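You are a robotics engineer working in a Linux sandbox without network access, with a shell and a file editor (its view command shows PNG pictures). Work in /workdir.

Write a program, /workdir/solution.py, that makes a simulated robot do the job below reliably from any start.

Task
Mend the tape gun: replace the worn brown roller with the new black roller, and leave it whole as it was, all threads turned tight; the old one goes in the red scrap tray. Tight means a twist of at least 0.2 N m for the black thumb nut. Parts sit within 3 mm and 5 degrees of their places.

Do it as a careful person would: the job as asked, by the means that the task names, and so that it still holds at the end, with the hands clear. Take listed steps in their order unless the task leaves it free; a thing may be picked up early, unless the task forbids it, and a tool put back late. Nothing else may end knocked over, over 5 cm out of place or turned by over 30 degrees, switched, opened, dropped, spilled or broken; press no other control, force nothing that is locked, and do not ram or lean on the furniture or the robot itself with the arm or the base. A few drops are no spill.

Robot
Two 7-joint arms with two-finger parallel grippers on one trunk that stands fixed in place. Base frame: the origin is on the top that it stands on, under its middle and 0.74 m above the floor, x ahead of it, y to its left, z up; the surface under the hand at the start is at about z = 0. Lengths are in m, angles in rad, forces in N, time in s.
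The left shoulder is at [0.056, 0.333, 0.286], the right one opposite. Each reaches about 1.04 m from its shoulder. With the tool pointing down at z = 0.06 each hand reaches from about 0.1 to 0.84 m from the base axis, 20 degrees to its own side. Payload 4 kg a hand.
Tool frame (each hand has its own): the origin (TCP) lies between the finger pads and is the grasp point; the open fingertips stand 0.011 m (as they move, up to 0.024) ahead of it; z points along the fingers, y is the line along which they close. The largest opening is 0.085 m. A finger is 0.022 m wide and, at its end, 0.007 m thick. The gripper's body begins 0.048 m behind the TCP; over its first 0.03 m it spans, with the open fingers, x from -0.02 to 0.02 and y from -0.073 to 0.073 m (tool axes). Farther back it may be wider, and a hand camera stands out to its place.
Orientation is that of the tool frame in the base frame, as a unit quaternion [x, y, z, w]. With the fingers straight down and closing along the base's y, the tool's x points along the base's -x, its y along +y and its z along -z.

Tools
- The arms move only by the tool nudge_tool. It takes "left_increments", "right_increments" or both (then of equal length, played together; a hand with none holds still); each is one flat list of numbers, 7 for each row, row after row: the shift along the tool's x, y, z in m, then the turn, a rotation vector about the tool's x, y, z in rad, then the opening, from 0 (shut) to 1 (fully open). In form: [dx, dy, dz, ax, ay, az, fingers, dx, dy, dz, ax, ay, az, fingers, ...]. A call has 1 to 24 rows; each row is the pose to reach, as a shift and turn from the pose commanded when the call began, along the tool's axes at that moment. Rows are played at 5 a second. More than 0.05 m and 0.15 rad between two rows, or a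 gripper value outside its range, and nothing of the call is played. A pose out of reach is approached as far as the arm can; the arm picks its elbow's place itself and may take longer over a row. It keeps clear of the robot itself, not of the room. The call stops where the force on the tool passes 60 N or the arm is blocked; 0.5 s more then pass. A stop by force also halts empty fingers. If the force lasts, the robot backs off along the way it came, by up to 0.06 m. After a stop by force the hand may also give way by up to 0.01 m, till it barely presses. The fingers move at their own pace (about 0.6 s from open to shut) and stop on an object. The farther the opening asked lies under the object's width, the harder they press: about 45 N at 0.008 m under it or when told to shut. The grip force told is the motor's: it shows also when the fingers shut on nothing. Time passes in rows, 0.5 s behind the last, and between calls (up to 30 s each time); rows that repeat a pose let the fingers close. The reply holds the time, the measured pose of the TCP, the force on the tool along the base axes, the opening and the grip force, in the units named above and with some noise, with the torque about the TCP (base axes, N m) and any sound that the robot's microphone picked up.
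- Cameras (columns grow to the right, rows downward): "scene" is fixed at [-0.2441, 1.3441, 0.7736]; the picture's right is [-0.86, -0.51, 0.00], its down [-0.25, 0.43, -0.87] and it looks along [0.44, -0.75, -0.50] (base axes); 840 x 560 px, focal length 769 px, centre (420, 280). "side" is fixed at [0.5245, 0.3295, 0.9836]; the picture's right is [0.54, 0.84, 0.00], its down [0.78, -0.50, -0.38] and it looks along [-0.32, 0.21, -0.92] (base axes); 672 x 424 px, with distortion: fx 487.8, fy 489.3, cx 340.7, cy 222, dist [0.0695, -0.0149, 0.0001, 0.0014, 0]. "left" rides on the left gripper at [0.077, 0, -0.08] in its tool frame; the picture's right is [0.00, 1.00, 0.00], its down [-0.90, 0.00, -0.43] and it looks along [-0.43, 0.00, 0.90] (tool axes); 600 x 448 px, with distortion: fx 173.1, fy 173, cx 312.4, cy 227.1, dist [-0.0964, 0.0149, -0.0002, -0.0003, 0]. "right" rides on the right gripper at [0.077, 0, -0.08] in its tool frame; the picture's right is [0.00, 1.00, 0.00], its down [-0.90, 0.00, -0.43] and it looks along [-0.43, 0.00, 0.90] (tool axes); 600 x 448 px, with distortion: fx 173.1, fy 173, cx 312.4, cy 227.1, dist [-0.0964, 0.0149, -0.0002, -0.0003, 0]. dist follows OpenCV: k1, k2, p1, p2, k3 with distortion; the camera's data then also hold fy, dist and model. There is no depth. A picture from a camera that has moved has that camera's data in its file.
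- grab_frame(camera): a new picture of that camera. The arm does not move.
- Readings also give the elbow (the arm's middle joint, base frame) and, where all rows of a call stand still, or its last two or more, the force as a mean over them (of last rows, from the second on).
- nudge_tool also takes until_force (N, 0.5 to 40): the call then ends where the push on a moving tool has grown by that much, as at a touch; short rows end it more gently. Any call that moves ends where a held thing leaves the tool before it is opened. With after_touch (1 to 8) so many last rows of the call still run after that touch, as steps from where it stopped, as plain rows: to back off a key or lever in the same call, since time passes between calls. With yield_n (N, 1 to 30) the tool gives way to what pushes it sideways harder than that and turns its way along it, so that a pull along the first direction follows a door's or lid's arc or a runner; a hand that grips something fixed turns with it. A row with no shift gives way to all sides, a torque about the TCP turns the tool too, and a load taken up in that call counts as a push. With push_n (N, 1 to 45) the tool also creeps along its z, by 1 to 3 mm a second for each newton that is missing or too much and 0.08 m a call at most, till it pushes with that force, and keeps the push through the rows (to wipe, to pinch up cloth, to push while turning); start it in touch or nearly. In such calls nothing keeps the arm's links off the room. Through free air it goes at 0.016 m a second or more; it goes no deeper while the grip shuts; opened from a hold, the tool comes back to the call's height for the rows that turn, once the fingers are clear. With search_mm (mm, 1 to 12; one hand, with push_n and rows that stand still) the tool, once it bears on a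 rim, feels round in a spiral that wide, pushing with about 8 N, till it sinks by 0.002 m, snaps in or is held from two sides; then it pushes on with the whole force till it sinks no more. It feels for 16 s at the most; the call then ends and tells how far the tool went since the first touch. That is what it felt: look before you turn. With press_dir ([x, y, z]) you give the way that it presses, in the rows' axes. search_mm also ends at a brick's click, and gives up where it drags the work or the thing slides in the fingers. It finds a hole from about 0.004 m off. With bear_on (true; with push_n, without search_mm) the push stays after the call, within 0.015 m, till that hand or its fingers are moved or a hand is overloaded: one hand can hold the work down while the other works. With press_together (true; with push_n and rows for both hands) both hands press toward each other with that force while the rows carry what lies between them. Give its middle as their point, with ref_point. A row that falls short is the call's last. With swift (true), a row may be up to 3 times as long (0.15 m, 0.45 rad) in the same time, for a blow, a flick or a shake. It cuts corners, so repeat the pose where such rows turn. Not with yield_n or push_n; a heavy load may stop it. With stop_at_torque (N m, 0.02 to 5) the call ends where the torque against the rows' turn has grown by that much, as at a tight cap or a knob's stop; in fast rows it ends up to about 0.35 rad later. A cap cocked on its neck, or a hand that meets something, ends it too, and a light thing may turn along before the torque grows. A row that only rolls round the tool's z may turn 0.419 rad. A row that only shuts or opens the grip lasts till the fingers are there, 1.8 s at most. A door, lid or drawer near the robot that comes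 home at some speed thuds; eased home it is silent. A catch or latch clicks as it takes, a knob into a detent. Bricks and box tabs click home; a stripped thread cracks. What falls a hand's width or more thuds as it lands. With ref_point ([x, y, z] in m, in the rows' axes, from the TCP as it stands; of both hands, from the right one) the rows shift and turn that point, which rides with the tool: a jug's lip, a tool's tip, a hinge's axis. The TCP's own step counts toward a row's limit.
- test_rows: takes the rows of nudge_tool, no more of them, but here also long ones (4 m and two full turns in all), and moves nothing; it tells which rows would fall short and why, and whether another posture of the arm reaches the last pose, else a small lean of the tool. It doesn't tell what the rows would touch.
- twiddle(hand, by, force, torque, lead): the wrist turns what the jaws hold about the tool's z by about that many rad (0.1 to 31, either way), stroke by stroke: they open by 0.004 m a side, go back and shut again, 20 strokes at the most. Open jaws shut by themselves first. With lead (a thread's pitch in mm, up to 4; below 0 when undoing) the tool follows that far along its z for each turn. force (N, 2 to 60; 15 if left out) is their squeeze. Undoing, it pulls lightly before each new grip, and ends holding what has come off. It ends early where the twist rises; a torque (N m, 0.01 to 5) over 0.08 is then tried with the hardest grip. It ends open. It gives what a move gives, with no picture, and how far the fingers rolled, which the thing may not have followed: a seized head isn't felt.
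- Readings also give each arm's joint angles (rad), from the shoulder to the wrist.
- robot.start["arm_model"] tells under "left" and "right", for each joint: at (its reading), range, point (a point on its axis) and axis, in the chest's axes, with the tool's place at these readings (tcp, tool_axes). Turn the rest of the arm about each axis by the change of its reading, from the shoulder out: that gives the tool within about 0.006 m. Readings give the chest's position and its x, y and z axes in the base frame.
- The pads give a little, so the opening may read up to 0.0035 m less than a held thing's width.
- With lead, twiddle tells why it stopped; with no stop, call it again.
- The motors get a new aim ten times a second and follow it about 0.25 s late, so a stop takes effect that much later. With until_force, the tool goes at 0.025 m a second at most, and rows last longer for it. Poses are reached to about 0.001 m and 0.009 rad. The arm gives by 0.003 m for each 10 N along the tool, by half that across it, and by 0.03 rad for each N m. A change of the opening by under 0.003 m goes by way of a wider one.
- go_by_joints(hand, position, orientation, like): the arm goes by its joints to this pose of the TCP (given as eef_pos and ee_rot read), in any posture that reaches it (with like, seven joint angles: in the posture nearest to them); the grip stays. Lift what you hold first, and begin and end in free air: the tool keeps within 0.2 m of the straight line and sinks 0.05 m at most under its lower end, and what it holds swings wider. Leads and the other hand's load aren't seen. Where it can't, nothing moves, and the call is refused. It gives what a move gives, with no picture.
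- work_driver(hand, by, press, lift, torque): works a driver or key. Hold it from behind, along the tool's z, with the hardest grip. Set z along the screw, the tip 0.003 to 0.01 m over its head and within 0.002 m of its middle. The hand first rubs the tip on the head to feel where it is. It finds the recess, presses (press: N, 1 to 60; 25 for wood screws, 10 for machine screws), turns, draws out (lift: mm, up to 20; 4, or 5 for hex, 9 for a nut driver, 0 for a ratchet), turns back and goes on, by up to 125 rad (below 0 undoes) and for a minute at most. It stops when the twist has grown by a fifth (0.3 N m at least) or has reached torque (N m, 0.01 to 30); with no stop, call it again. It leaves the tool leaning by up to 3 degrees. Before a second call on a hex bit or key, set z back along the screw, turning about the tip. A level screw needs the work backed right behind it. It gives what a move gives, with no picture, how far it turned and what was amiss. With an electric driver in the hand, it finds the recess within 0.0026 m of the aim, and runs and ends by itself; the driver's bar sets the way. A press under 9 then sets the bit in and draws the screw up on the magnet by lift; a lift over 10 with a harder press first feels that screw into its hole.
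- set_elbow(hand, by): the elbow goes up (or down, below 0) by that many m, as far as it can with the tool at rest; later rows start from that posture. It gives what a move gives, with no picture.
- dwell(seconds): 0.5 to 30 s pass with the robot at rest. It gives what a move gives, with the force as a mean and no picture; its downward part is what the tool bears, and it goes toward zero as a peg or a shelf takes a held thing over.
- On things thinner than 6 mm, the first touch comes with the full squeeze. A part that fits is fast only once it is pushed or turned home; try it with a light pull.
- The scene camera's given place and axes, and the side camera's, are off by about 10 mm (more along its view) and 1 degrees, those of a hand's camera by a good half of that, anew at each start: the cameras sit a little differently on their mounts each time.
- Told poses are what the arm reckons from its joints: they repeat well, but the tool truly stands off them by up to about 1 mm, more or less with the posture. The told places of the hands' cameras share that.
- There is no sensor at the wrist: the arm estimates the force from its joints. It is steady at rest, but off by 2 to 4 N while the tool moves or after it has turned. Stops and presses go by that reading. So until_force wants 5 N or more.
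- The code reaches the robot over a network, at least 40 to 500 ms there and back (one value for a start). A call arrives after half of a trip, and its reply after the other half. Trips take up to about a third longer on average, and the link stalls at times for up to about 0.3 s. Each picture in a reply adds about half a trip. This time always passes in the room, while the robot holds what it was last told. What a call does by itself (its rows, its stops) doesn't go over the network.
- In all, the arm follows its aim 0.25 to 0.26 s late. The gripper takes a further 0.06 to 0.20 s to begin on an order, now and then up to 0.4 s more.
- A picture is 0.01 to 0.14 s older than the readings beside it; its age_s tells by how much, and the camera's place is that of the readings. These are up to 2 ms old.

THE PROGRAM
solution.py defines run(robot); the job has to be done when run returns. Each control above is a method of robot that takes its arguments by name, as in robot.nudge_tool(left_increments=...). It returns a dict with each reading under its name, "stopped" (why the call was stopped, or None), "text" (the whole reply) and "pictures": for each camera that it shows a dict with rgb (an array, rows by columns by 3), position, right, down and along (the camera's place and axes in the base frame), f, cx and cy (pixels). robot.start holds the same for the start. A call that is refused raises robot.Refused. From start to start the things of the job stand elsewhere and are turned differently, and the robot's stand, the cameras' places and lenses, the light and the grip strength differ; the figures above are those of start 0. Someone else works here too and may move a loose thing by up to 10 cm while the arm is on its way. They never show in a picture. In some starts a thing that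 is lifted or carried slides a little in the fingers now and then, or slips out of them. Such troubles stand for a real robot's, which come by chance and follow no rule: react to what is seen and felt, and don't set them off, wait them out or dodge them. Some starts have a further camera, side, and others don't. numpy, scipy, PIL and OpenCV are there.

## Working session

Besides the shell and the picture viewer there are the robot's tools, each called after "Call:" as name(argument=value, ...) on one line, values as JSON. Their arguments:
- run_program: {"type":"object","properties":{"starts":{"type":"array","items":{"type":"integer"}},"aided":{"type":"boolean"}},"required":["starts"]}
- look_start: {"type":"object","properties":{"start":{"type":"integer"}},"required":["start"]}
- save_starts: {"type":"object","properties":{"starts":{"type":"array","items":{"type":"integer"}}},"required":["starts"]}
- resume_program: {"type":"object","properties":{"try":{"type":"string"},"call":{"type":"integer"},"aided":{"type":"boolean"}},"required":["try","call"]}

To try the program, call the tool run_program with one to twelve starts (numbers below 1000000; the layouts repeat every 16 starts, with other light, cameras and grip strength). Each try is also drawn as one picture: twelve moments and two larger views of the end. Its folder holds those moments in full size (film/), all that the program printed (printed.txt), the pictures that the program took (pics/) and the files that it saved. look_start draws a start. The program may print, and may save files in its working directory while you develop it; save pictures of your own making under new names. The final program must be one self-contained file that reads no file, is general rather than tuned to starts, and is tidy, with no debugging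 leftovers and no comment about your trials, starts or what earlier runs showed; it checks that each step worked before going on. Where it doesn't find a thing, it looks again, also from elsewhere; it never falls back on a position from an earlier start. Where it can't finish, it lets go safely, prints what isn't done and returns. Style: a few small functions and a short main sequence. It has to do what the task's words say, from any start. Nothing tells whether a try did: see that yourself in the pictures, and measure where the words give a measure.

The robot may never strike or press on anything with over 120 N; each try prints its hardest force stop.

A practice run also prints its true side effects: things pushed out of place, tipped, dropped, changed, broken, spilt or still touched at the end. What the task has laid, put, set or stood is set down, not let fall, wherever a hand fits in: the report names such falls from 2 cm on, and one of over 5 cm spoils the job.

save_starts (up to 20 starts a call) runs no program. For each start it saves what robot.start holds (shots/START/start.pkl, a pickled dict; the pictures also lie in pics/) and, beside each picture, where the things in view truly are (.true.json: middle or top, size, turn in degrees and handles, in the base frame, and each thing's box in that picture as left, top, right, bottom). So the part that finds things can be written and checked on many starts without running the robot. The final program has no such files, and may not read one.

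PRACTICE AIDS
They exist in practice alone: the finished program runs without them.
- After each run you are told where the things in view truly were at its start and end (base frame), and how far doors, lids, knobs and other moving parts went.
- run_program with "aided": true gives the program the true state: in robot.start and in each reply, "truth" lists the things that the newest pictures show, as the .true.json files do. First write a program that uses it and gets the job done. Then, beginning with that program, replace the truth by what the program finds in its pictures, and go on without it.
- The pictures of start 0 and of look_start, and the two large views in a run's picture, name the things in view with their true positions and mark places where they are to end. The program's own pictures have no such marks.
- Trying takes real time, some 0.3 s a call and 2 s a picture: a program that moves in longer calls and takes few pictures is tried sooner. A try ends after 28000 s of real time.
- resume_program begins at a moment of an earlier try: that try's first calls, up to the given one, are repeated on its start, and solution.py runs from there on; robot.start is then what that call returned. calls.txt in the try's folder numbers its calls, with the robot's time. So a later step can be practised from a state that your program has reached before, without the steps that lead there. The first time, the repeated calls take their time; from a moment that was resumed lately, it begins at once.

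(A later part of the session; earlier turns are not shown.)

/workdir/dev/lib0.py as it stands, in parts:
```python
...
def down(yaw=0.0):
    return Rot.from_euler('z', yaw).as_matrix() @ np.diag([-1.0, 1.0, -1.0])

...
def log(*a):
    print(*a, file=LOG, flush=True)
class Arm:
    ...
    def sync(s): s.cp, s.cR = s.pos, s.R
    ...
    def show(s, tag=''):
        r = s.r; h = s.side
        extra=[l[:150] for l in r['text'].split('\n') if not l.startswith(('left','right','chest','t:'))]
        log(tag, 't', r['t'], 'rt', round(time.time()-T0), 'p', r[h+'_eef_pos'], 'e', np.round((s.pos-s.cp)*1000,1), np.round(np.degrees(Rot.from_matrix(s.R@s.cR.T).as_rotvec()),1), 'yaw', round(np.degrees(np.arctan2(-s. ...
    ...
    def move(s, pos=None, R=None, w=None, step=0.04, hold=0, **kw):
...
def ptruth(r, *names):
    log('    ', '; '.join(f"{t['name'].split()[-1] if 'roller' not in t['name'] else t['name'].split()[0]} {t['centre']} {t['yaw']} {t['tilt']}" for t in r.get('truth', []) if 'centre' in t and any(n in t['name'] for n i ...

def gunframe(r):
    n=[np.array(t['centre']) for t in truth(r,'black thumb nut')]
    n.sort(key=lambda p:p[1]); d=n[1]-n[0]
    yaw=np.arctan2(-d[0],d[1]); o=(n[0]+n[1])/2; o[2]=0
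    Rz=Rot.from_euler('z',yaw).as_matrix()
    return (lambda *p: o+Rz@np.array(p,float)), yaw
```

View /workdir/v/a.png

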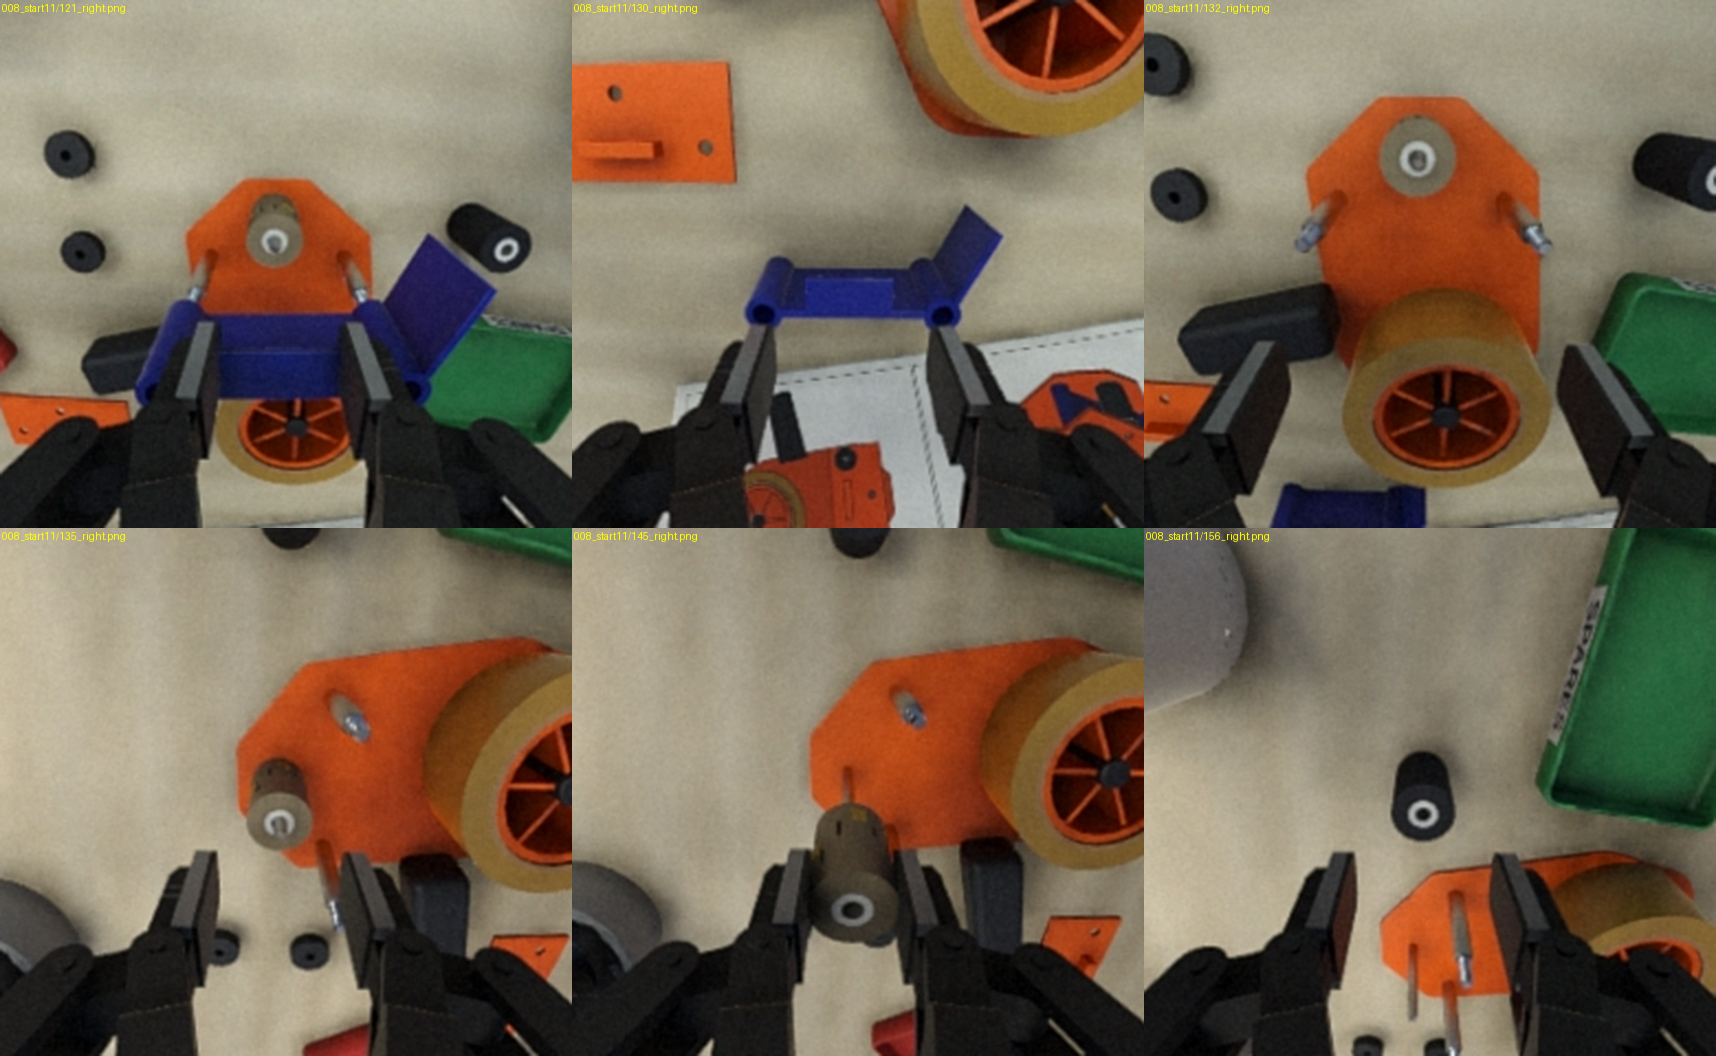

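View /workdir/v/b.png

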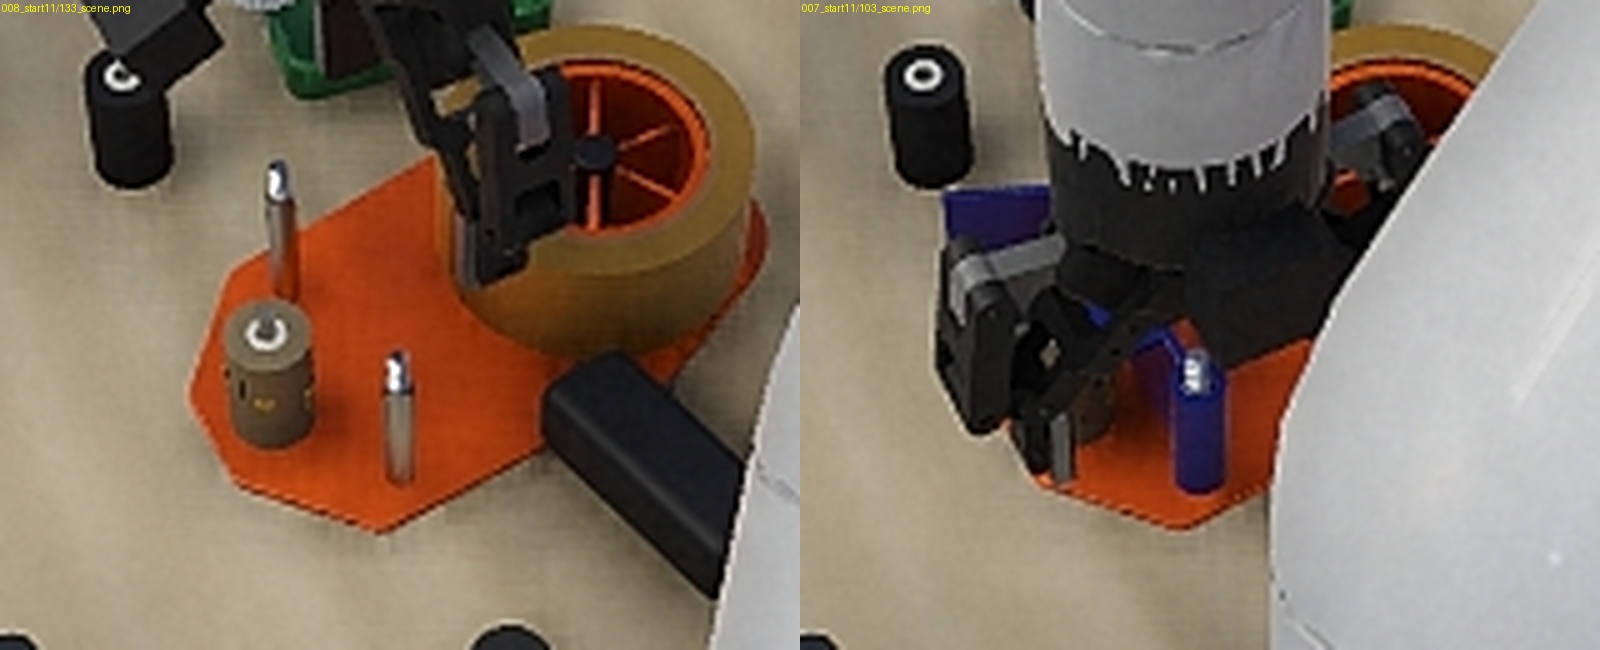

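```bash
cd /workdir; cat > dev/util.py <<'EOF'
import json, numpy as np, cv2
from PIL import Image
def load(path):
    d=json.load(open(path.replace('.png','.json')))
    d={k:(np.array(v) if isinstance(v,list) else v) for k,v in d.items()}
    d['rgb']=np.array(Image.open(path).convert('RGB')); return d
def proj(p,P,T=None):
    R=np.stack([p['right'],p['down'],p['along']],1); t=p['position']
    if T is not None: R,t=R@T[:3,:3],t+R@T[:3,3]
    c=(P-t)@R; x=c[...,0]/c[...,2]; y=c[...,1]/c[...,2]
    k1,k2,p1,p2,k3=p.get('dist',np.zeros(5)); r=x*x+y*y; f=1+r*(k1+r*(k2+r*k3))
    return np.stack([p['f']*(x*f+2*p1*x*y+p2*(r+2*x*x))+p['cx'],p.get('fy',p['f'])*(y*f+p1*(r+2*y*y)+2*p2*x*y)+p['cy']],-1)
def rect(p,o,yaw,z,xr,yr,s=4,T=None):
    X,Y=np.meshgrid(np.arange(xr[0]*s,xr[1]*s)/s/1000,np.arange(yr[1]*s,yr[0]*s,-1)/s/1000)
    c,sn=np.cos(yaw),np.sin(yaw)
    P=np.stack([o[0]+c*X-sn*Y,o[1]+sn*X+c*Y,0*X+z],-1)
    uv=(proj(p,P,T)).astype(np.float32)
    im=cv2.remap(p['rgb'],uv[...,0],uv[...,1],cv2.INTER_CUBIC); ov=im.copy()
    for x in range(-300,300,10):
        cv2.line(ov,((x-xr[0])*s,0),((x-xr[0])*s,9999),(255,255,255) if x%50 else (0,255,255),1)
        cv2.line(ov,(0,(yr[1]-x)*s),(9999,(yr[1]-x)*s),(255,255,255) if x%50 else (0,255,255),1)
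    im=cv2.addWeighted(im,0.7,ov,0.3,0)
    for x in range(-300,300,50):
        cv2.putText(im,str(x),((x-xr[0])*s,12),0,0.4,(0,0,0)); cv2.putText(im,str(x),(0,(yr[1]-x)*s),0,0.4,(0,0,0))
    return im
EOF
cat > dev/r1.py <<'EOF'
import sys; sys.path.insert(0,'dev')
from util import *
from scipy.optimize import least_squares
from scipy.spatial.transform import Rotation as Rot
o=np.array([0.2127,0.1252,0]); yaw=np.radians(0.9); Rz=Rot.from_euler('z',yaw).as_matrix(); G=lambda *p:o+Rz@np.array(p)
A='runs/007_start11/pics/%s_right.png'; B='runs/008_start11/pics/%s_right.png'
obs=[(A%'038',[0.189,0.244,0.046],(190+224/2.4,100+96/2.4)),(A%'047',[0.211,0.002,0.013],(190+(926-624)/2.4,100+286/2.4)),
(A%'105',G(-0.026,-0.002,0.05),(190+(932-624)/2.4,100+(1260-1152)/2.4)),(A%'102',G(-0.026,-0.002,0.05),(190+(250)/2.4,100+(1317-1152)/2.4)),
(B%'121',[0.189,0.244,0.046],(190+506/2.2,100+250/2.2)),(B%'121',G(-0.026,-0.002,0.05),(190+274/2.2,100+241/2.2)),(B%'156',[0.189,0.244,0.046],(190+(1423-1144)/2.2,100+(814-528)/2.2)),(B%'132',[0.211,0.002,0.013],(190+(1174-1144)/2.2,100+198/2.2)),(A%'107',[0.189,0.244,0.046],(190+(1851-1248)/2.4,100+(1544-1152)/2.4))]
obs=[(load(a),np.array(b),np.array(c)-0.5) for a,b,c in obs]
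def mk(x):
    T=np.eye(4); T[:3,:3]=Rot.from_rotvec(x[3:]).as_matrix(); T[:3,3]=x[:3]; return T
r=least_squares(lambda x:np.concatenate([proj(p,P,mk(x))-uv for p,P,uv in obs]+[x/[.01,.01,.01,.02,.02,.02]]),np.zeros(6)); print(r.x,r.fun.round(1)); T=mk(r.x)
a=rect(load(B%'132'),o,yaw,0.004,(-70,170),(-150,90),T=T)
b=rect(load(A%'085'),o,yaw,0.004,(-70,170),(-150,90),T=T)
c=rect(load(A%'105'),o,yaw,0.055,(-70,170),(-150,90),T=T)
d=rect(load(B%'125'),o,yaw,0.004,(-70,170),(-150,90),T=T)
Image.fromarray(np.vstack([np.hstack([a,b]),np.hstack([c,d])[:720]])).save('v/a.png')
EOF
python3 dev/r1.py
```

```text
[-0.00289808  0.00242423 -0.00195315 -0.00908125  0.00180412 -0.00368255] [-0.1 -0.6 -0.4 -0.3 -0.3  1.  -0.3 -1.  -0.1  0.1  1.2  0.8  0.7 -0.6
 -0.2  0.5 -0.3  0.2 -0.3  0.2 -0.2 -0.5  0.1 -0.2]
```

View /workdir/v/a.png

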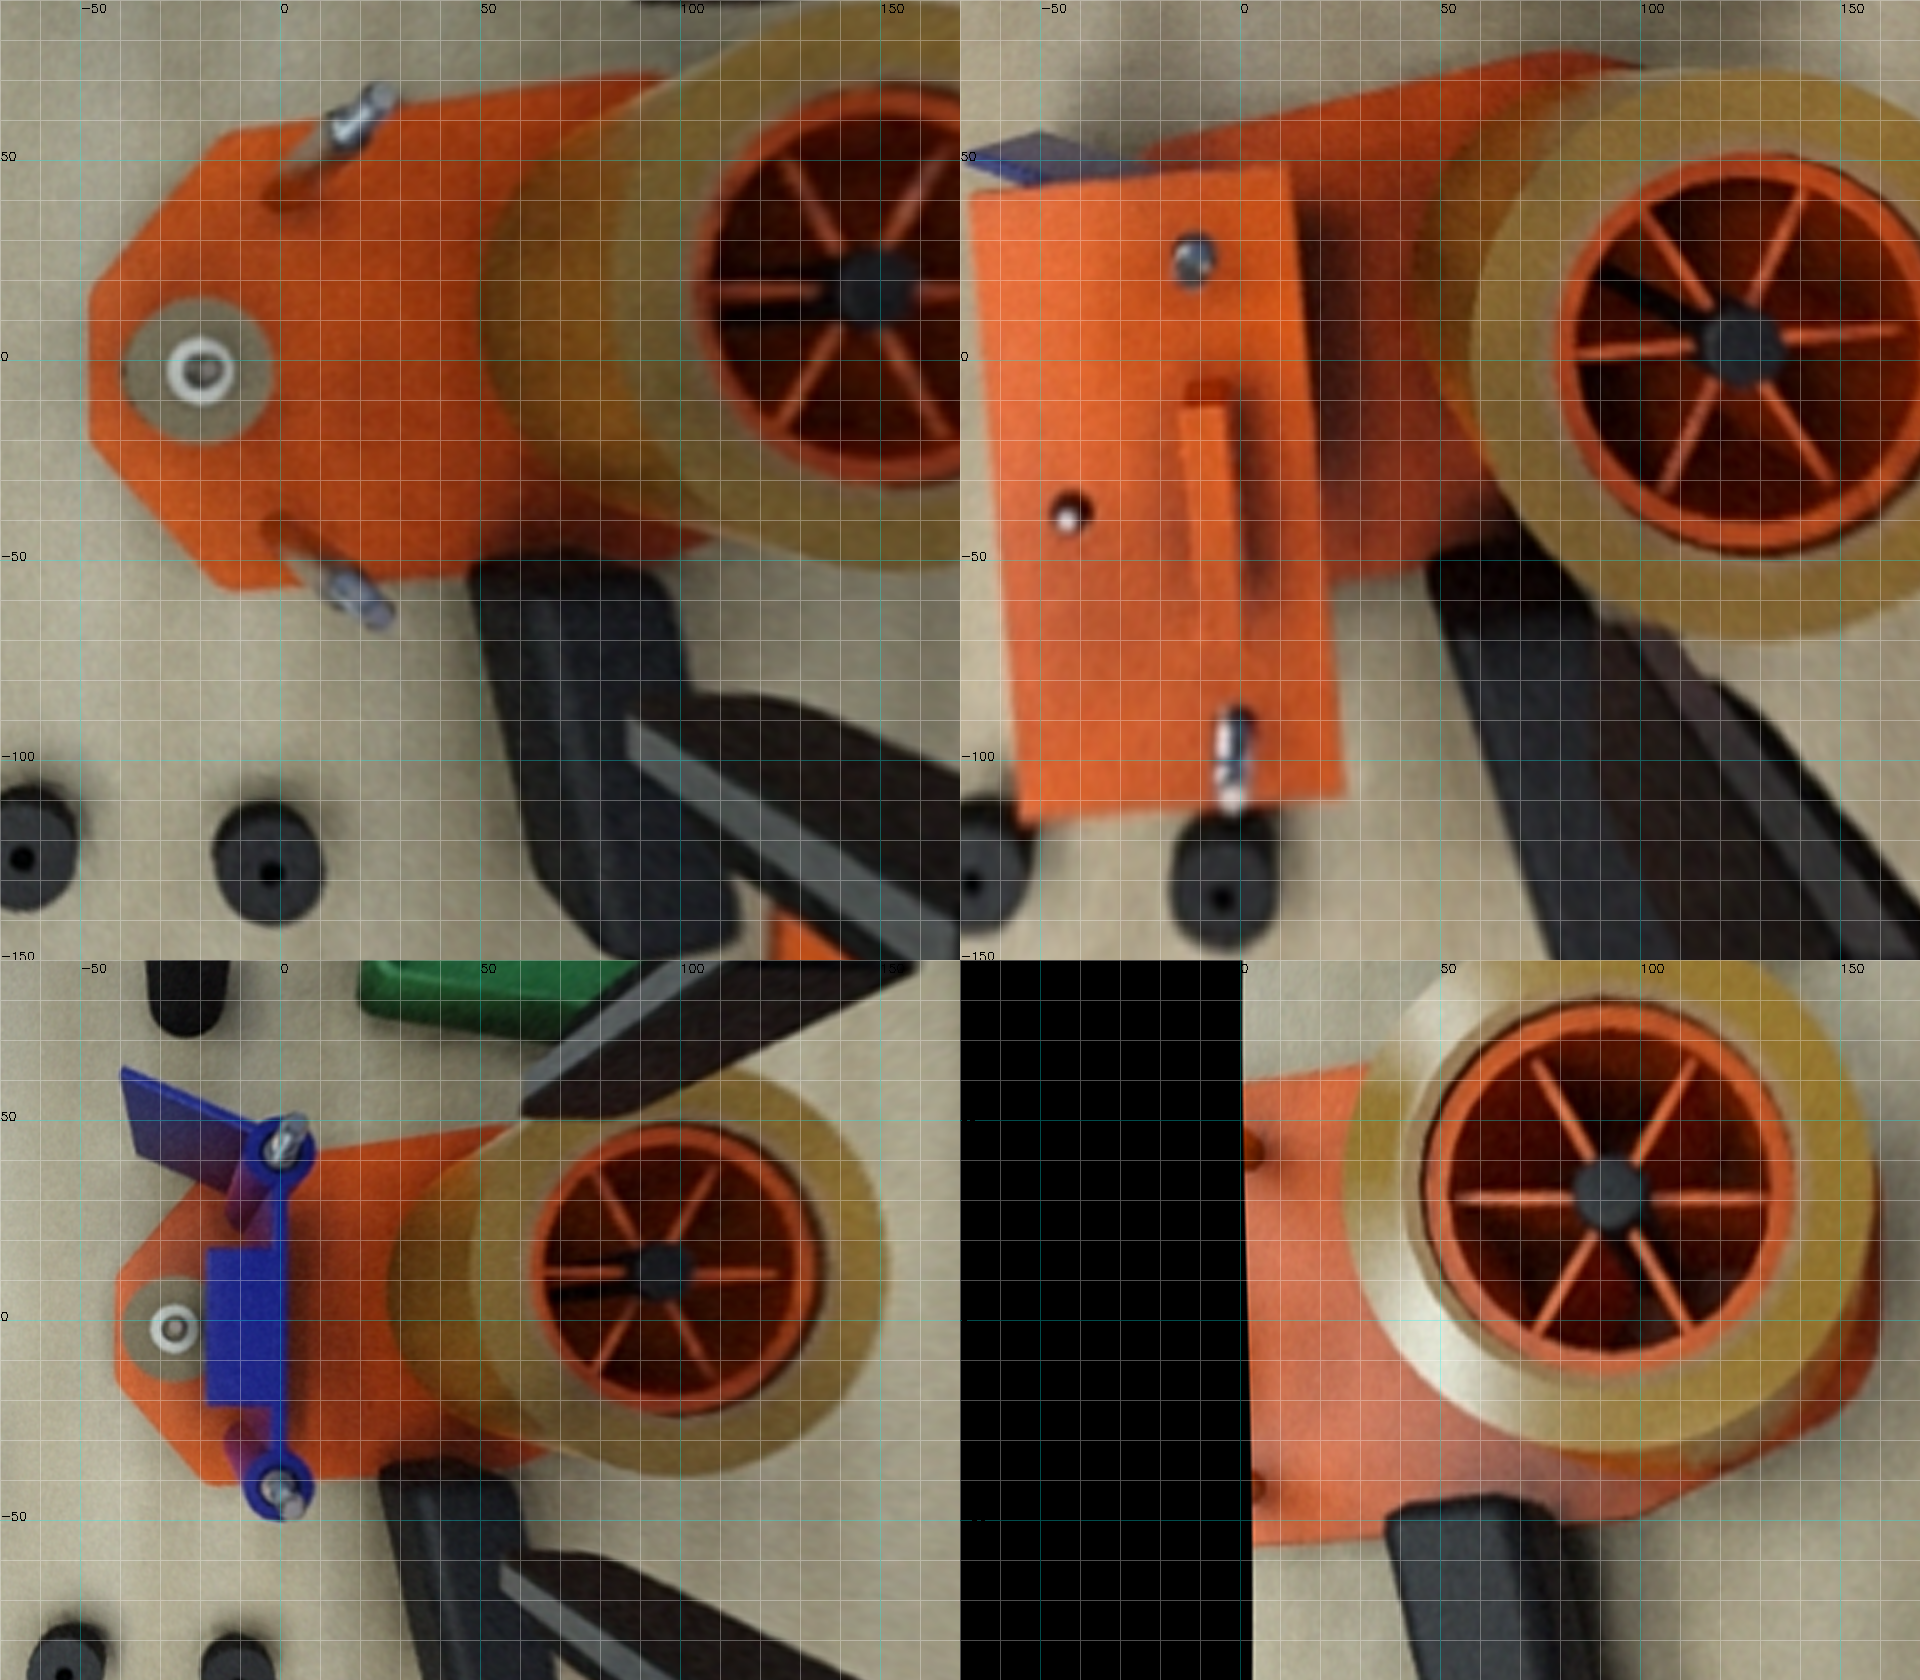

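```bash
cd /workdir; cat > dev/e8.py <<'EOF'
def joints(robot,A,p,yaw):
    sg=1 if A.side=='right' else -1
    base=np.array([0.06,-0.33*sg]); d=p[:2]-base; phi=np.arctan2(d[1],d[0])
    j7=(sg*(np.pi-phi+yaw)+np.pi)%(2*np.pi)-np.pi
    try:
        A.r=robot.go_by_joints(hand=A.side,position=list(map(float,p)),orientation=list(map(float,Rot.from_matrix(down(yaw)).as_quat())),like=[float(sg*phi),0.5,0,1.4,0,1.2,float(j7)])
    except robot.Refused as e: log('REFUSED',e)
    A.sync(); A.show('joints'); log(A.r[A.side+'_joint angles'],A.r[A.side+'_elbow'])
def test(robot,A,tag,poses):
    rows=[]
    for p,R in poses: rows+=[*(A.cR.T@(p-A.cp)),*Rot.from_matrix(A.cR.T@R).as_rotvec(),0.4]
    log('TEST',tag,robot.test_rows(**{A.side+'_increments':list(map(float,rows))})['text'])
def run(robot):
    G,yaw=gunframe(robot.start)
    o=G(0,0,0)
    side='left' if o[1]>0.4 or yaw<-0.5 else 'right'
    A=Arm(robot,side); B=Arm(robot,'left' if side=='right' else 'right')
    sg=1 if B.side=='left' else -1
    B.move([*B.pos[:2],0.38])
    a=yaw+sg*np.radians(75)
    joints(robot,B,np.array([0.06+0.45*np.cos(a),0.33*sg+0.45*np.sin(a),0.38]),a-sg*np.pi/2*0+(-np.pi/2))
    A.r=B.r; A.move([*A.pos[:2],0.38])
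    joints(robot,A,G(0.04,-0.05,0.28),yaw-np.pi/2)
    pic=lambda:robot.grab_frame(camera=side)
    pic()
    for p,y in (((0.02,-0.04,0.16),-90),((0,0,0.11),-90),((0,-0.04,0.11),-42),((0.0,0.0,0.11),-138),((0.0,0,0.11),-180),((0.08,0,0.12),-180),((0.1,-0.03,0.12),-120),((0,0,0.13),-90)):
        try: A.move(G(*p),down(yaw+np.radians(y)),w=0.036)
        except RuntimeError: pass
        A.show(); log(A.r[A.side+'_joint angles'],A.r[A.side+'_elbow']); pic()
    D=lambda y:down(yaw+np.radians(y))
    for y in (0.042,-0.042):
        test(robot,A,'nut%+.2f'%y,[(G(0,y,0.11),D(-90)),(G(0,y,0.084),D(-90)),(G(0,y,0.084),D(-138)),(G(0,y,0.084),D(-42))])
    test(robot,A,'guard',[(G(-0.015,0,0.15),D(-179)),(G(-0.015,0,0.065),D(-179))])
    test(robot,A,'roller',[(G(-0.026,0,0.15),D(-90)),(G(-0.026,0,0.053),D(-90))])
    ptruth(A.r)
EOF
cat dev/lib0.py dev/e8.py > solution.py
```

```text
(no output)
```

Call:
run_program(starts=[0,1,2,4,5,8,9,12], aided=true)

```text
start 0: the program ran to its end; ended at 29 s after 25 calls; force stops 0; side effects: none; picture: runs/009_start0/film.png
truly, at the start (base frame, m): orange tape gun middle [0.279, 0.484, 0.036], turned 6.0 degrees; new black roller middle [0.384, 0.752, 0.023], turned -38.0 degrees; blue guard middle [0.203, 0.511, 0.029], turned 6.0 degrees; orange side cover middle [0.209, 0.505, 0.063], turned 6.0 degrees; black thumb nut middle [0.215, 0.548, 0.065], turned 6.0 degrees; black thumb nut middle [0.225, 0.465, 0.065], turned 6.0 degrees; worn brown roller middle [0.194, 0.502, 0.027], turned 6.0 degrees; red scrap tray top [0.256, 0.27, 0.004], turned -102.0 degrees; green spares tray middle [0.245, 0.718, 0.011], turned -104.0 degrees; thermal printer middle [0.31, -0.075, 0.068], turned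 -90.0 degrees; red scrap tray middle [0.256, 0.27, 0.011], turned -102.0 degrees
truly, at the end (base frame, m): orange tape gun middle [0.279, 0.484, 0.036], turned 6.0 degrees; new black roller middle [0.384, 0.752, 0.023], turned -38.0 degrees; blue guard middle [0.203, 0.511, 0.029], turned 6.0 degrees; orange side cover middle [0.209, 0.505, 0.063], turned 6.0 degrees; black thumb nut middle [0.215, 0.548, 0.065], turned 6.0 degrees; black thumb nut middle [0.225, 0.465, 0.065], turned 6.0 degrees; worn brown roller middle [0.194, 0.502, 0.027], turned 6.0 degrees; red scrap tray top [0.256, 0.27, 0.004], turned -102.0 degrees; green spares tray middle [0.245, 0.718, 0.011], turned -104.0 degrees; red scrap tray middle [0.256, 0.27, 0.011], turned -102.0 degrees; tape gun leaflet middle [0.576, 0.409, 0.133], turned -105.0 degrees; yellow earphone pack middle [0.255, -0.7, 0.011], turned 0.0 degrees; brown order box left lid wing middle [0.236, -0.804, 0.002], turned to 0.0 degrees (shut 90.0, open 0.0); brown order box left back ear middle [0.164, -0.793, 0.002], turned to 0.0 degrees (shut 90.0, open 0.0); postal scale middle [0.3, -0.565, 0.04], turned -90.0 degrees; brown order box left wall top middle [0.095, -0.757, 0.002], turned to -0.0 degrees (shut 90.0, open 0.0)
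truly, parts that move: brown order box left lid wing turns from 90 (shut) to 0 (open) degrees: 0 at the start, 0 to 0 on the way, 0 at the end; brown order box lid turns from 90 (shut) to 0 (open) degrees: -0 at the start, -0 to -0 on the way, -0 at the end; brown order box tuck flap turns from 90 (shut) to 0 (open) degrees: -0 at the start, -0 to -0 on the way, -0 at the end; brown order box left front ear turns from 90 (shut) to 0 (open) degrees: -0 at the start, -0 to -0 on the way, -0 at the end; brown order box right lid wing turns from 90 (shut) to 0 (open) degrees: 0 at the start, 0 to 0 on the way, 0 at the end; brown order box left back ear turns from 90 (shut) to 0 (open) degrees: 0 at the start, 0 to 0 on the way, 0 at the end; brown order box left wall top turns from 90 (shut) to 0 (open) degrees: -0 at the start, -0 to -0 on the way, -0 at the end

start 1: the program ran to its end; ended at 31 s after 25 calls; force stops 0; side effects: none; picture: runs/009_start1/film.png
truly, at the start (base frame, m): orange tape gun middle [0.335, 0.27, 0.036], turned 0.0 degrees; new black roller middle [0.278, 0.474, 0.027], turned -134.0 degrees; blue guard middle [0.263, 0.305, 0.029], turned 0.0 degrees; orange side cover middle [0.268, 0.299, 0.063], turned 0.0 degrees; black thumb nut middle [0.279, 0.341, 0.065], turned 0.0 degrees; black thumb nut middle [0.279, 0.257, 0.065], turned 0.0 degrees; worn brown roller middle [0.253, 0.297, 0.027], turned 0.0 degrees; red scrap tray top [0.211, 0.065, 0.004], turned -113.0 degrees; red scrap tray middle [0.211, 0.065, 0.011], turned -113.0 degrees; tape gun leaflet middle [0.561, 0.247, 0.133], turned -88.0 degrees; green spares tray middle [0.242, 0.485, 0.011], turned -72.0 degrees; thermal printer middle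 [0.31, -0.275, 0.068], turned -90.0 degrees
truly, at the end (base frame, m): orange tape gun middle [0.335, 0.27, 0.036], turned 0.0 degrees; new black roller middle [0.278, 0.474, 0.027], turned -134.0 degrees; blue guard middle [0.263, 0.305, 0.029], turned 0.0 degrees; orange side cover middle [0.268, 0.299, 0.063], turned 0.0 degrees; black thumb nut middle [0.279, 0.341, 0.065], turned 0.0 degrees; black thumb nut middle [0.279, 0.257, 0.065], turned 0.0 degrees; worn brown roller middle [0.253, 0.297, 0.027], turned 0.0 degrees; red scrap tray top [0.211, 0.065, 0.004], turned -113.0 degrees; green spares tray middle [0.242, 0.485, 0.011], turned -72.0 degrees; red scrap tray middle [0.211, 0.065, 0.011], turned -113.0 degrees; tape gun leaflet middle [0.561, 0.247, 0.133], turned -88.0 degrees

start 2: the program ran to its end; ended at 33 s after 25 calls; force stops 0; side effects: none; picture: runs/009_start2/film.png
truly, at the start (base frame, m): orange tape gun middle [0.19, 0.078, 0.036], turned -5.0 degrees; new black roller middle [0.144, 0.261, 0.023], turned 107.0 degrees; blue guard middle [0.121, 0.119, 0.029], turned -5.0 degrees; orange side cover middle [0.125, 0.112, 0.063], turned -5.0 degrees; black thumb nut middle [0.14, 0.153, 0.065], turned -5.0 degrees; black thumb nut middle [0.133, 0.069, 0.065], turned -5.0 degrees; worn brown roller middle [0.11, 0.111, 0.027], turned -5.0 degrees; red scrap tray top [0.288, -0.172, 0.004], turned -88.0 degrees; tape gun leaflet middle [0.557, 0.091, 0.133], turned -84.0 degrees; red scrap tray middle [0.288, -0.172, 0.011], turned -88.0 degrees; green spares tray middle [0.264, 0.33, 0.011], turned -92.0 degrees
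truly, at the end (base frame, m): orange tape gun middle [0.19, 0.078, 0.036], turned -5.0 degrees; new black roller middle [0.144, 0.261, 0.023], turned 107.0 degrees; blue guard middle [0.121, 0.119, 0.029], turned -5.0 degrees; orange side cover middle [0.125, 0.112, 0.063], turned -5.0 degrees; black thumb nut middle [0.14, 0.153, 0.065], turned -5.0 degrees; black thumb nut middle [0.133, 0.069, 0.065], turned -5.0 degrees; worn brown roller middle [0.11, 0.111, 0.027], turned -5.0 degrees; red scrap tray top [0.288, -0.172, 0.004], turned -88.0 degrees; green spares tray middle [0.264, 0.33, 0.011], turned -92.0 degrees; red scrap tray middle [0.288, -0.172, 0.011], turned -88.0 degrees; tape gun leaflet middle [0.557, 0.091, 0.133], turned -84.0 degrees

start 4: the program ran to its end; ended at 43 s after 25 calls; force stops 0; side effects: none; picture: runs/009_start4/film.png
truly, at the start (base frame, m): orange tape gun middle [0.315, -0.115, 0.036], turned -10.0 degrees; new black roller middle [0.115, -0.055, 0.023], turned 86.0 degrees; blue guard middle [0.25, -0.067, 0.029], turned -10.0 degrees; orange side cover middle [0.254, -0.075, 0.063], turned -10.0 degrees; black thumb nut middle [0.272, -0.035, 0.065], turned -10.0 degrees; black thumb nut middle [0.257, -0.118, 0.065], turned -10.0 degrees; worn brown roller middle [0.239, -0.074, 0.027], turned -10.0 degrees; red scrap tray top [0.218, -0.354, 0.004], turned -63.0 degrees; tape gun leaflet middle [0.563, -0.115, 0.133], turned -86.0 degrees; thermal printer middle [0.31, -0.675, 0.068], turned -90.0 degrees; red scrap tray middle [0.218, -0.354, 0.011], turned -63.0 degrees
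truly, at the end (base frame, m): orange tape gun middle [0.315, -0.115, 0.036], turned -10.0 degrees; new black roller middle [0.115, -0.055, 0.023], turned 86.0 degrees; blue guard middle [0.25, -0.067, 0.029], turned -10.0 degrees; orange side cover middle [0.254, -0.075, 0.063], turned -10.0 degrees; black thumb nut middle [0.272, -0.035, 0.065], turned -10.0 degrees; black thumb nut middle [0.257, -0.118, 0.065], turned -10.0 degrees; worn brown roller middle [0.239, -0.074, 0.027], turned -10.0 degrees; red scrap tray top [0.218, -0.354, 0.004], turned -63.0 degrees; green spares tray middle [0.21, 0.092, 0.011], turned -83.0 degrees; tape gun leaflet middle [0.563, -0.115, 0.133], turned -86.0 degrees; red scrap tray middle [0.218, -0.354, 0.011], turned -63.0 degrees

start 5: the program ran to its end; ended at 25 s after 25 calls; force stops 0; side effects: none; picture: runs/009_start5/film.png
truly, at the start (base frame, m): orange tape gun middle [0.234, 0.241, 0.036], turned 0.0 degrees; new black roller middle [0.343, 0.392, 0.023], turned -18.0 degrees; blue guard middle [0.161, 0.276, 0.029], turned 0.0 degrees; orange side cover middle [0.166, 0.27, 0.063], turned 0.0 degrees; black thumb nut middle [0.177, 0.312, 0.065], turned 0.0 degrees; black thumb nut middle [0.178, 0.228, 0.065], turned 0.0 degrees; worn brown roller middle [0.151, 0.268, 0.027], turned 0.0 degrees; red scrap tray top [0.179, 0.004, 0.004], turned -129.0 degrees; red scrap tray middle [0.179, 0.004, 0.011], turned -129.0 degrees; tape gun leaflet middle [0.493, 0.316, 0.133], turned -93.0 degrees; green spares tray middle [0.177, 0.462, 0.011], turned -64.0 degrees; thermal printer middle [0.26, -0.325, 0.068], turned -90.0 degrees
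truly, at the end (base frame, m): orange tape gun middle [0.234, 0.241, 0.036], turned 0.0 degrees; new black roller middle [0.343, 0.392, 0.023], turned -18.0 degrees; blue guard middle [0.161, 0.276, 0.029], turned 0.0 degrees; orange side cover middle [0.166, 0.27, 0.063], turned 0.0 degrees; black thumb nut middle [0.177, 0.312, 0.065], turned 0.0 degrees; black thumb nut middle [0.178, 0.228, 0.065], turned 0.0 degrees; worn brown roller middle [0.151, 0.268, 0.027], turned 0.0 degrees; red scrap tray top [0.179, 0.004, 0.004], turned -129.0 degrees; green spares tray middle [0.177, 0.462, 0.011], turned -64.0 degrees; red scrap tray middle [0.179, 0.004, 0.011], turned -129.0 degrees; tape gun leaflet middle [0.493, 0.316, 0.133], turned -93.0 degrees

start 8: the program ran to its end; ended at 26 s after 25 calls; force stops 0; side effects: none; picture: runs/009_start8/film.png
truly, at the start (base frame, m): orange tape gun middle [0.247, 0.275, 0.036], turned 1.0 degrees; new black roller middle [0.268, 0.464, 0.027], turned 70.0 degrees; blue guard middle [0.174, 0.31, 0.029], turned 1.0 degrees; orange side cover middle [0.179, 0.303, 0.063], turned 1.0 degrees; black thumb nut middle [0.19, 0.346, 0.065], turned 1.0 degrees; black thumb nut middle [0.191, 0.262, 0.065], turned 1.0 degrees; worn brown roller middle [0.164, 0.301, 0.027], turned 1.0 degrees; red scrap tray top [0.214, 0.063, 0.004], turned -105.0 degrees; tape gun leaflet middle [0.575, 0.356, 0.133], turned -86.0 degrees; red scrap tray middle [0.214, 0.063, 0.011], turned -105.0 degrees; green spares tray middle [0.25, 0.492, 0.011], turned -105.0 degrees; thermal printer middle [0.31, -0.275, 0.068], turned -90.0 degrees
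truly, at the end (base frame, m): orange tape gun middle [0.247, 0.275, 0.036], turned 1.0 degrees; new black roller middle [0.268, 0.464, 0.027], turned 70.0 degrees; blue guard middle [0.174, 0.31, 0.029], turned 1.0 degrees; orange side cover middle [0.179, 0.303, 0.063], turned 1.0 degrees; black thumb nut middle [0.19, 0.346, 0.065], turned 1.0 degrees; black thumb nut middle [0.191, 0.262, 0.065], turned 1.0 degrees; worn brown roller middle [0.164, 0.301, 0.027], turned 1.0 degrees; red scrap tray top [0.214, 0.063, 0.004], turned -105.0 degrees; green spares tray middle [0.25, 0.492, 0.011], turned -105.0 degrees; red scrap tray middle [0.214, 0.063, 0.011], turned -105.0 degrees; tape gun leaflet middle [0.575, 0.356, 0.133], turned -86.0 degrees

start 9: the program ran to its end; ended at 38 s after 25 calls; force stops 0; side effects: none; picture: runs/009_start9/film.png
truly, at the start (base frame, m): orange tape gun middle [0.214, 0.076, 0.036], turned -9.0 degrees; new black roller middle [0.188, 0.264, 0.023], turned 147.0 degrees; blue guard middle [0.148, 0.123, 0.029], turned -9.0 degrees; orange side cover middle [0.152, 0.115, 0.063], turned -9.0 degrees; black thumb nut middle [0.17, 0.155, 0.065], turned -9.0 degrees; black thumb nut middle [0.156, 0.072, 0.065], turned -9.0 degrees; worn brown roller middle [0.137, 0.116, 0.027], turned -9.0 degrees; red scrap tray top [0.292, -0.167, 0.004], turned -83.0 degrees; tape gun leaflet middle [0.486, 0.092, 0.133], turned -86.0 degrees; red scrap tray middle [0.292, -0.167, 0.011], turned -83.0 degrees; green spares tray middle [0.309, 0.297, 0.011], turned -89.0 degrees
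truly, at the end (base frame, m): orange tape gun middle [0.214, 0.076, 0.036], turned -9.0 degrees; new black roller middle [0.188, 0.264, 0.023], turned 147.0 degrees; blue guard middle [0.148, 0.123, 0.029], turned -9.0 degrees; orange side cover middle [0.152, 0.115, 0.063], turned -9.0 degrees; black thumb nut middle [0.17, 0.155, 0.065], turned -9.0 degrees; black thumb nut middle [0.156, 0.072, 0.065], turned -9.0 degrees; worn brown roller middle [0.137, 0.116, 0.027], turned -9.0 degrees; red scrap tray top [0.292, -0.167, 0.004], turned -83.0 degrees; green spares tray middle [0.309, 0.297, 0.011], turned -89.0 degrees; tape gun leaflet middle [0.486, 0.092, 0.133], turned -86.0 degrees; red scrap tray middle [0.292, -0.167, 0.011], turned -83.0 degrees

start 12: the program ran to its end; ended at 31 s after 25 calls; force stops 0; side effects: none; picture: runs/009_start12/film.png
truly, at the start (base frame, m): orange tape gun middle [0.312, 0.211, 0.036], turned -52.0 degrees; new black roller middle [0.334, 0.397, 0.023], turned 65.0 degrees; blue guard middle [0.296, 0.289, 0.029], turned -52.0 degrees; orange side cover middle [0.294, 0.281, 0.063], turned -52.0 degrees; black thumb nut middle [0.334, 0.298, 0.065], turned -52.0 degrees; black thumb nut middle [0.268, 0.247, 0.065], turned -52.0 degrees; worn brown roller middle [0.283, 0.292, 0.027], turned -52.0 degrees; red scrap tray top [0.138, 0.087, 0.004], turned -111.0 degrees; tape gun leaflet middle [0.566, 0.051, 0.133], turned -153.0 degrees; green spares tray middle [0.478, 0.371, 0.011], turned -151.0 degrees; red scrap tray middle [0.138, 0.087, 0.011], turned -111.0 degrees
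truly, at the end (base frame, m): orange tape gun middle [0.312, 0.211, 0.036], turned -52.0 degrees; new black roller middle [0.334, 0.397, 0.023], turned 65.0 degrees; blue guard middle [0.296, 0.289, 0.029], turned -52.0 degrees; orange side cover middle [0.294, 0.281, 0.063], turned -52.0 degrees; black thumb nut middle [0.334, 0.298, 0.065], turned -52.0 degrees; black thumb nut middle [0.268, 0.247, 0.065], turned -52.0 degrees; red scrap tray top [0.138, 0.087, 0.004], turned -111.0 degrees; green spares tray middle [0.478, 0.371, 0.011], turned -151.0 degrees; red scrap tray middle [0.138, 0.087, 0.011], turned -111.0 degrees; tape gun leaflet middle [0.566, 0.051, 0.133], turned -153.0 degrees; postal scale middle [-0.4, -0.541, 0.04], turned -135.0 degrees; small computer middle [-0.286, -0.421, 0.036], turned -135.0 degrees
```

```bash
cd /workdir; for d in runs/009*; do echo == $d; grep -E "TEST|REFUSED|out of reach" $d/log.txt | grep -v "every row" | cut -c1-260; grep -E '^\[' $d/log.txt | sed -n '1p;2p;$p'; done
```

```text
== runs/009_start0
[-1.189, 0.33, 0.005, 1.222, -0.003, 1.593, 1.576] [0.1061, -0.4591, 0.684]
[-1.175, -0.122, -0.522, 2.047, -0.063, 1.199, -1.012] [0.033, 0.2821, 0.7029]
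[-1.204, 0.173, -0.403, 2.395, 0.112, 0.588, -0.977] [0.0799, 0.398, 0.701]
== runs/009_start1
[-1.262, 0.33, 0.077, 1.222, -0.024, 1.593, -1.548] [0.0959, 0.462, 0.6841]
[1.213, 0.871, 0.237, 0.602, -0.182, 1.681, 0.494] [0.1779, -0.03, 0.5561]
[1.325, 1.021, 0.269, 0.773, -0.232, 1.368, 0.435] [0.1529, 0.0168, 0.504]
== runs/009_start12
[-2.201, 0.326, 0.035, 1.229, -0.009, 1.587, 1.585] [-0.024, -0.4361, 0.684]
[-0.059, -0.089, -0.485, 2.025, -0.047, 1.192, -1.059] [0.0199, 0.334, 0.7049]
[-0.127, 0.197, -0.41, 2.365, 0.145, 0.602, -1.058] [0.1378, 0.3459, 0.6991]
== runs/009_start2
[-1.189, 0.325, 0.058, 1.232, -0.017, 1.583, -1.557] [0.1048, 0.4572, 0.6849]
[1.147, 0.267, -0.18, 1.642, 0.051, 1.239, 0.15] [0.1101, -0.232, 0.6921]
[1.264, 0.541, -0.194, 1.765, 0.133, 0.843, -0.026] [0.1309, -0.126, 0.6469]
== runs/009_start4
[-1.103, 0.326, 0.045, 1.227, -0.016, 1.587, -1.553] [0.1158, 0.453, 0.684]
[0.496, 0.045, -0.206, 1.908, 0.007, 1.194, 0.686] [0.0781, -0.3268, 0.7061]
[0.702, 0.326, -0.244, 2.155, 0.141, 0.668, 0.353] [0.1649, -0.2479, 0.6849]
== runs/009_start5
right hand out of reach, approached as far as the arm can: row 2 (row 2: the arm would meet the other arm; short by 0.007 m and 0.157 rad)
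TEST nut+0.04 right hand would fall short: row 1, 2, 3, 4 (row 1: the arm would meet the robot's body; short by 0.023 m and 0.0 rad; no clear posture reaches the last pose from here; it does with the tool turned by [-0.017, 0.262, 0.0] rad about the base axes)
TEST roller right hand would fall short: row 1, 2 (row 1: the arm would meet the other arm; short by 0.029 m and 0.0 rad; no clear posture reaches the last pose from here; it does with the tool turned by [0.0, 0.262, 0.0] rad about the base axes)
[-1.29, 0.33, 0.054, 1.223, -0.017, 1.592, -1.553] [0.0931, 0.463, 0.684]
[1.382, 0.665, 0.199, 0.998, -0.119, 1.491, 0.365] [0.1142, -0.0748, 0.616]
[1.466, 0.866, 0.194, 1.1, -0.154, 1.187, 0.295] [0.0992, -0.0111, 0.5569]
== runs/009_start8
right hand out of reach, approached as far as the arm can: row 4 (row 4: the arm would meet the other arm; short by 0.008 m and 0.175 rad)
TEST nut-0.04 right hand would fall short: row 4 (row 4: the arm would meet the robot's body; short by 0.0 m and 0.14 rad; no clear posture reaches the last pose from here; it does with the tool turned by [-0.192, 0.175, 0.0] rad about the base axes)
TEST guard right hand would fall short: row 1 (row 1: the arm would meet the other arm; short by 0.002 m and 0.14 rad; another posture of the arm reaches the last pose)
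TEST roller right hand would fall short: row 1, 2 (row 1: the arm would meet the other arm; short by 0.022 m and 0.0 rad; no clear posture reaches the last pose from here; it does with the tool turned by [0.0, 0.262, 0.0] rad about the base axes)
[-1.293, 0.326, 0.049, 1.227, -0.017, 1.588, -1.557] [0.0919, 0.4619, 0.6839]
[1.382, 0.775, 0.264, 0.796, -0.182, 1.587, 0.391] [0.121, -0.0409, 0.585]
[1.47, 0.967, 0.278, 0.892, -0.234, 1.307, 0.337] [0.1011, 0.0148, 0.5229]
== runs/009_start9
[-1.108, 0.33, 0.052, 1.222, -0.016, 1.593, -1.559] [0.1159, 0.455, 0.6838]
[1.119, 0.279, -0.155, 1.623, 0.049, 1.246, 0.12] [0.1151, -0.2289, 0.691]
[1.258, 0.552, -0.126, 1.737, 0.091, 0.86, -0.017] [0.1328, -0.1219, 0.6441]
```

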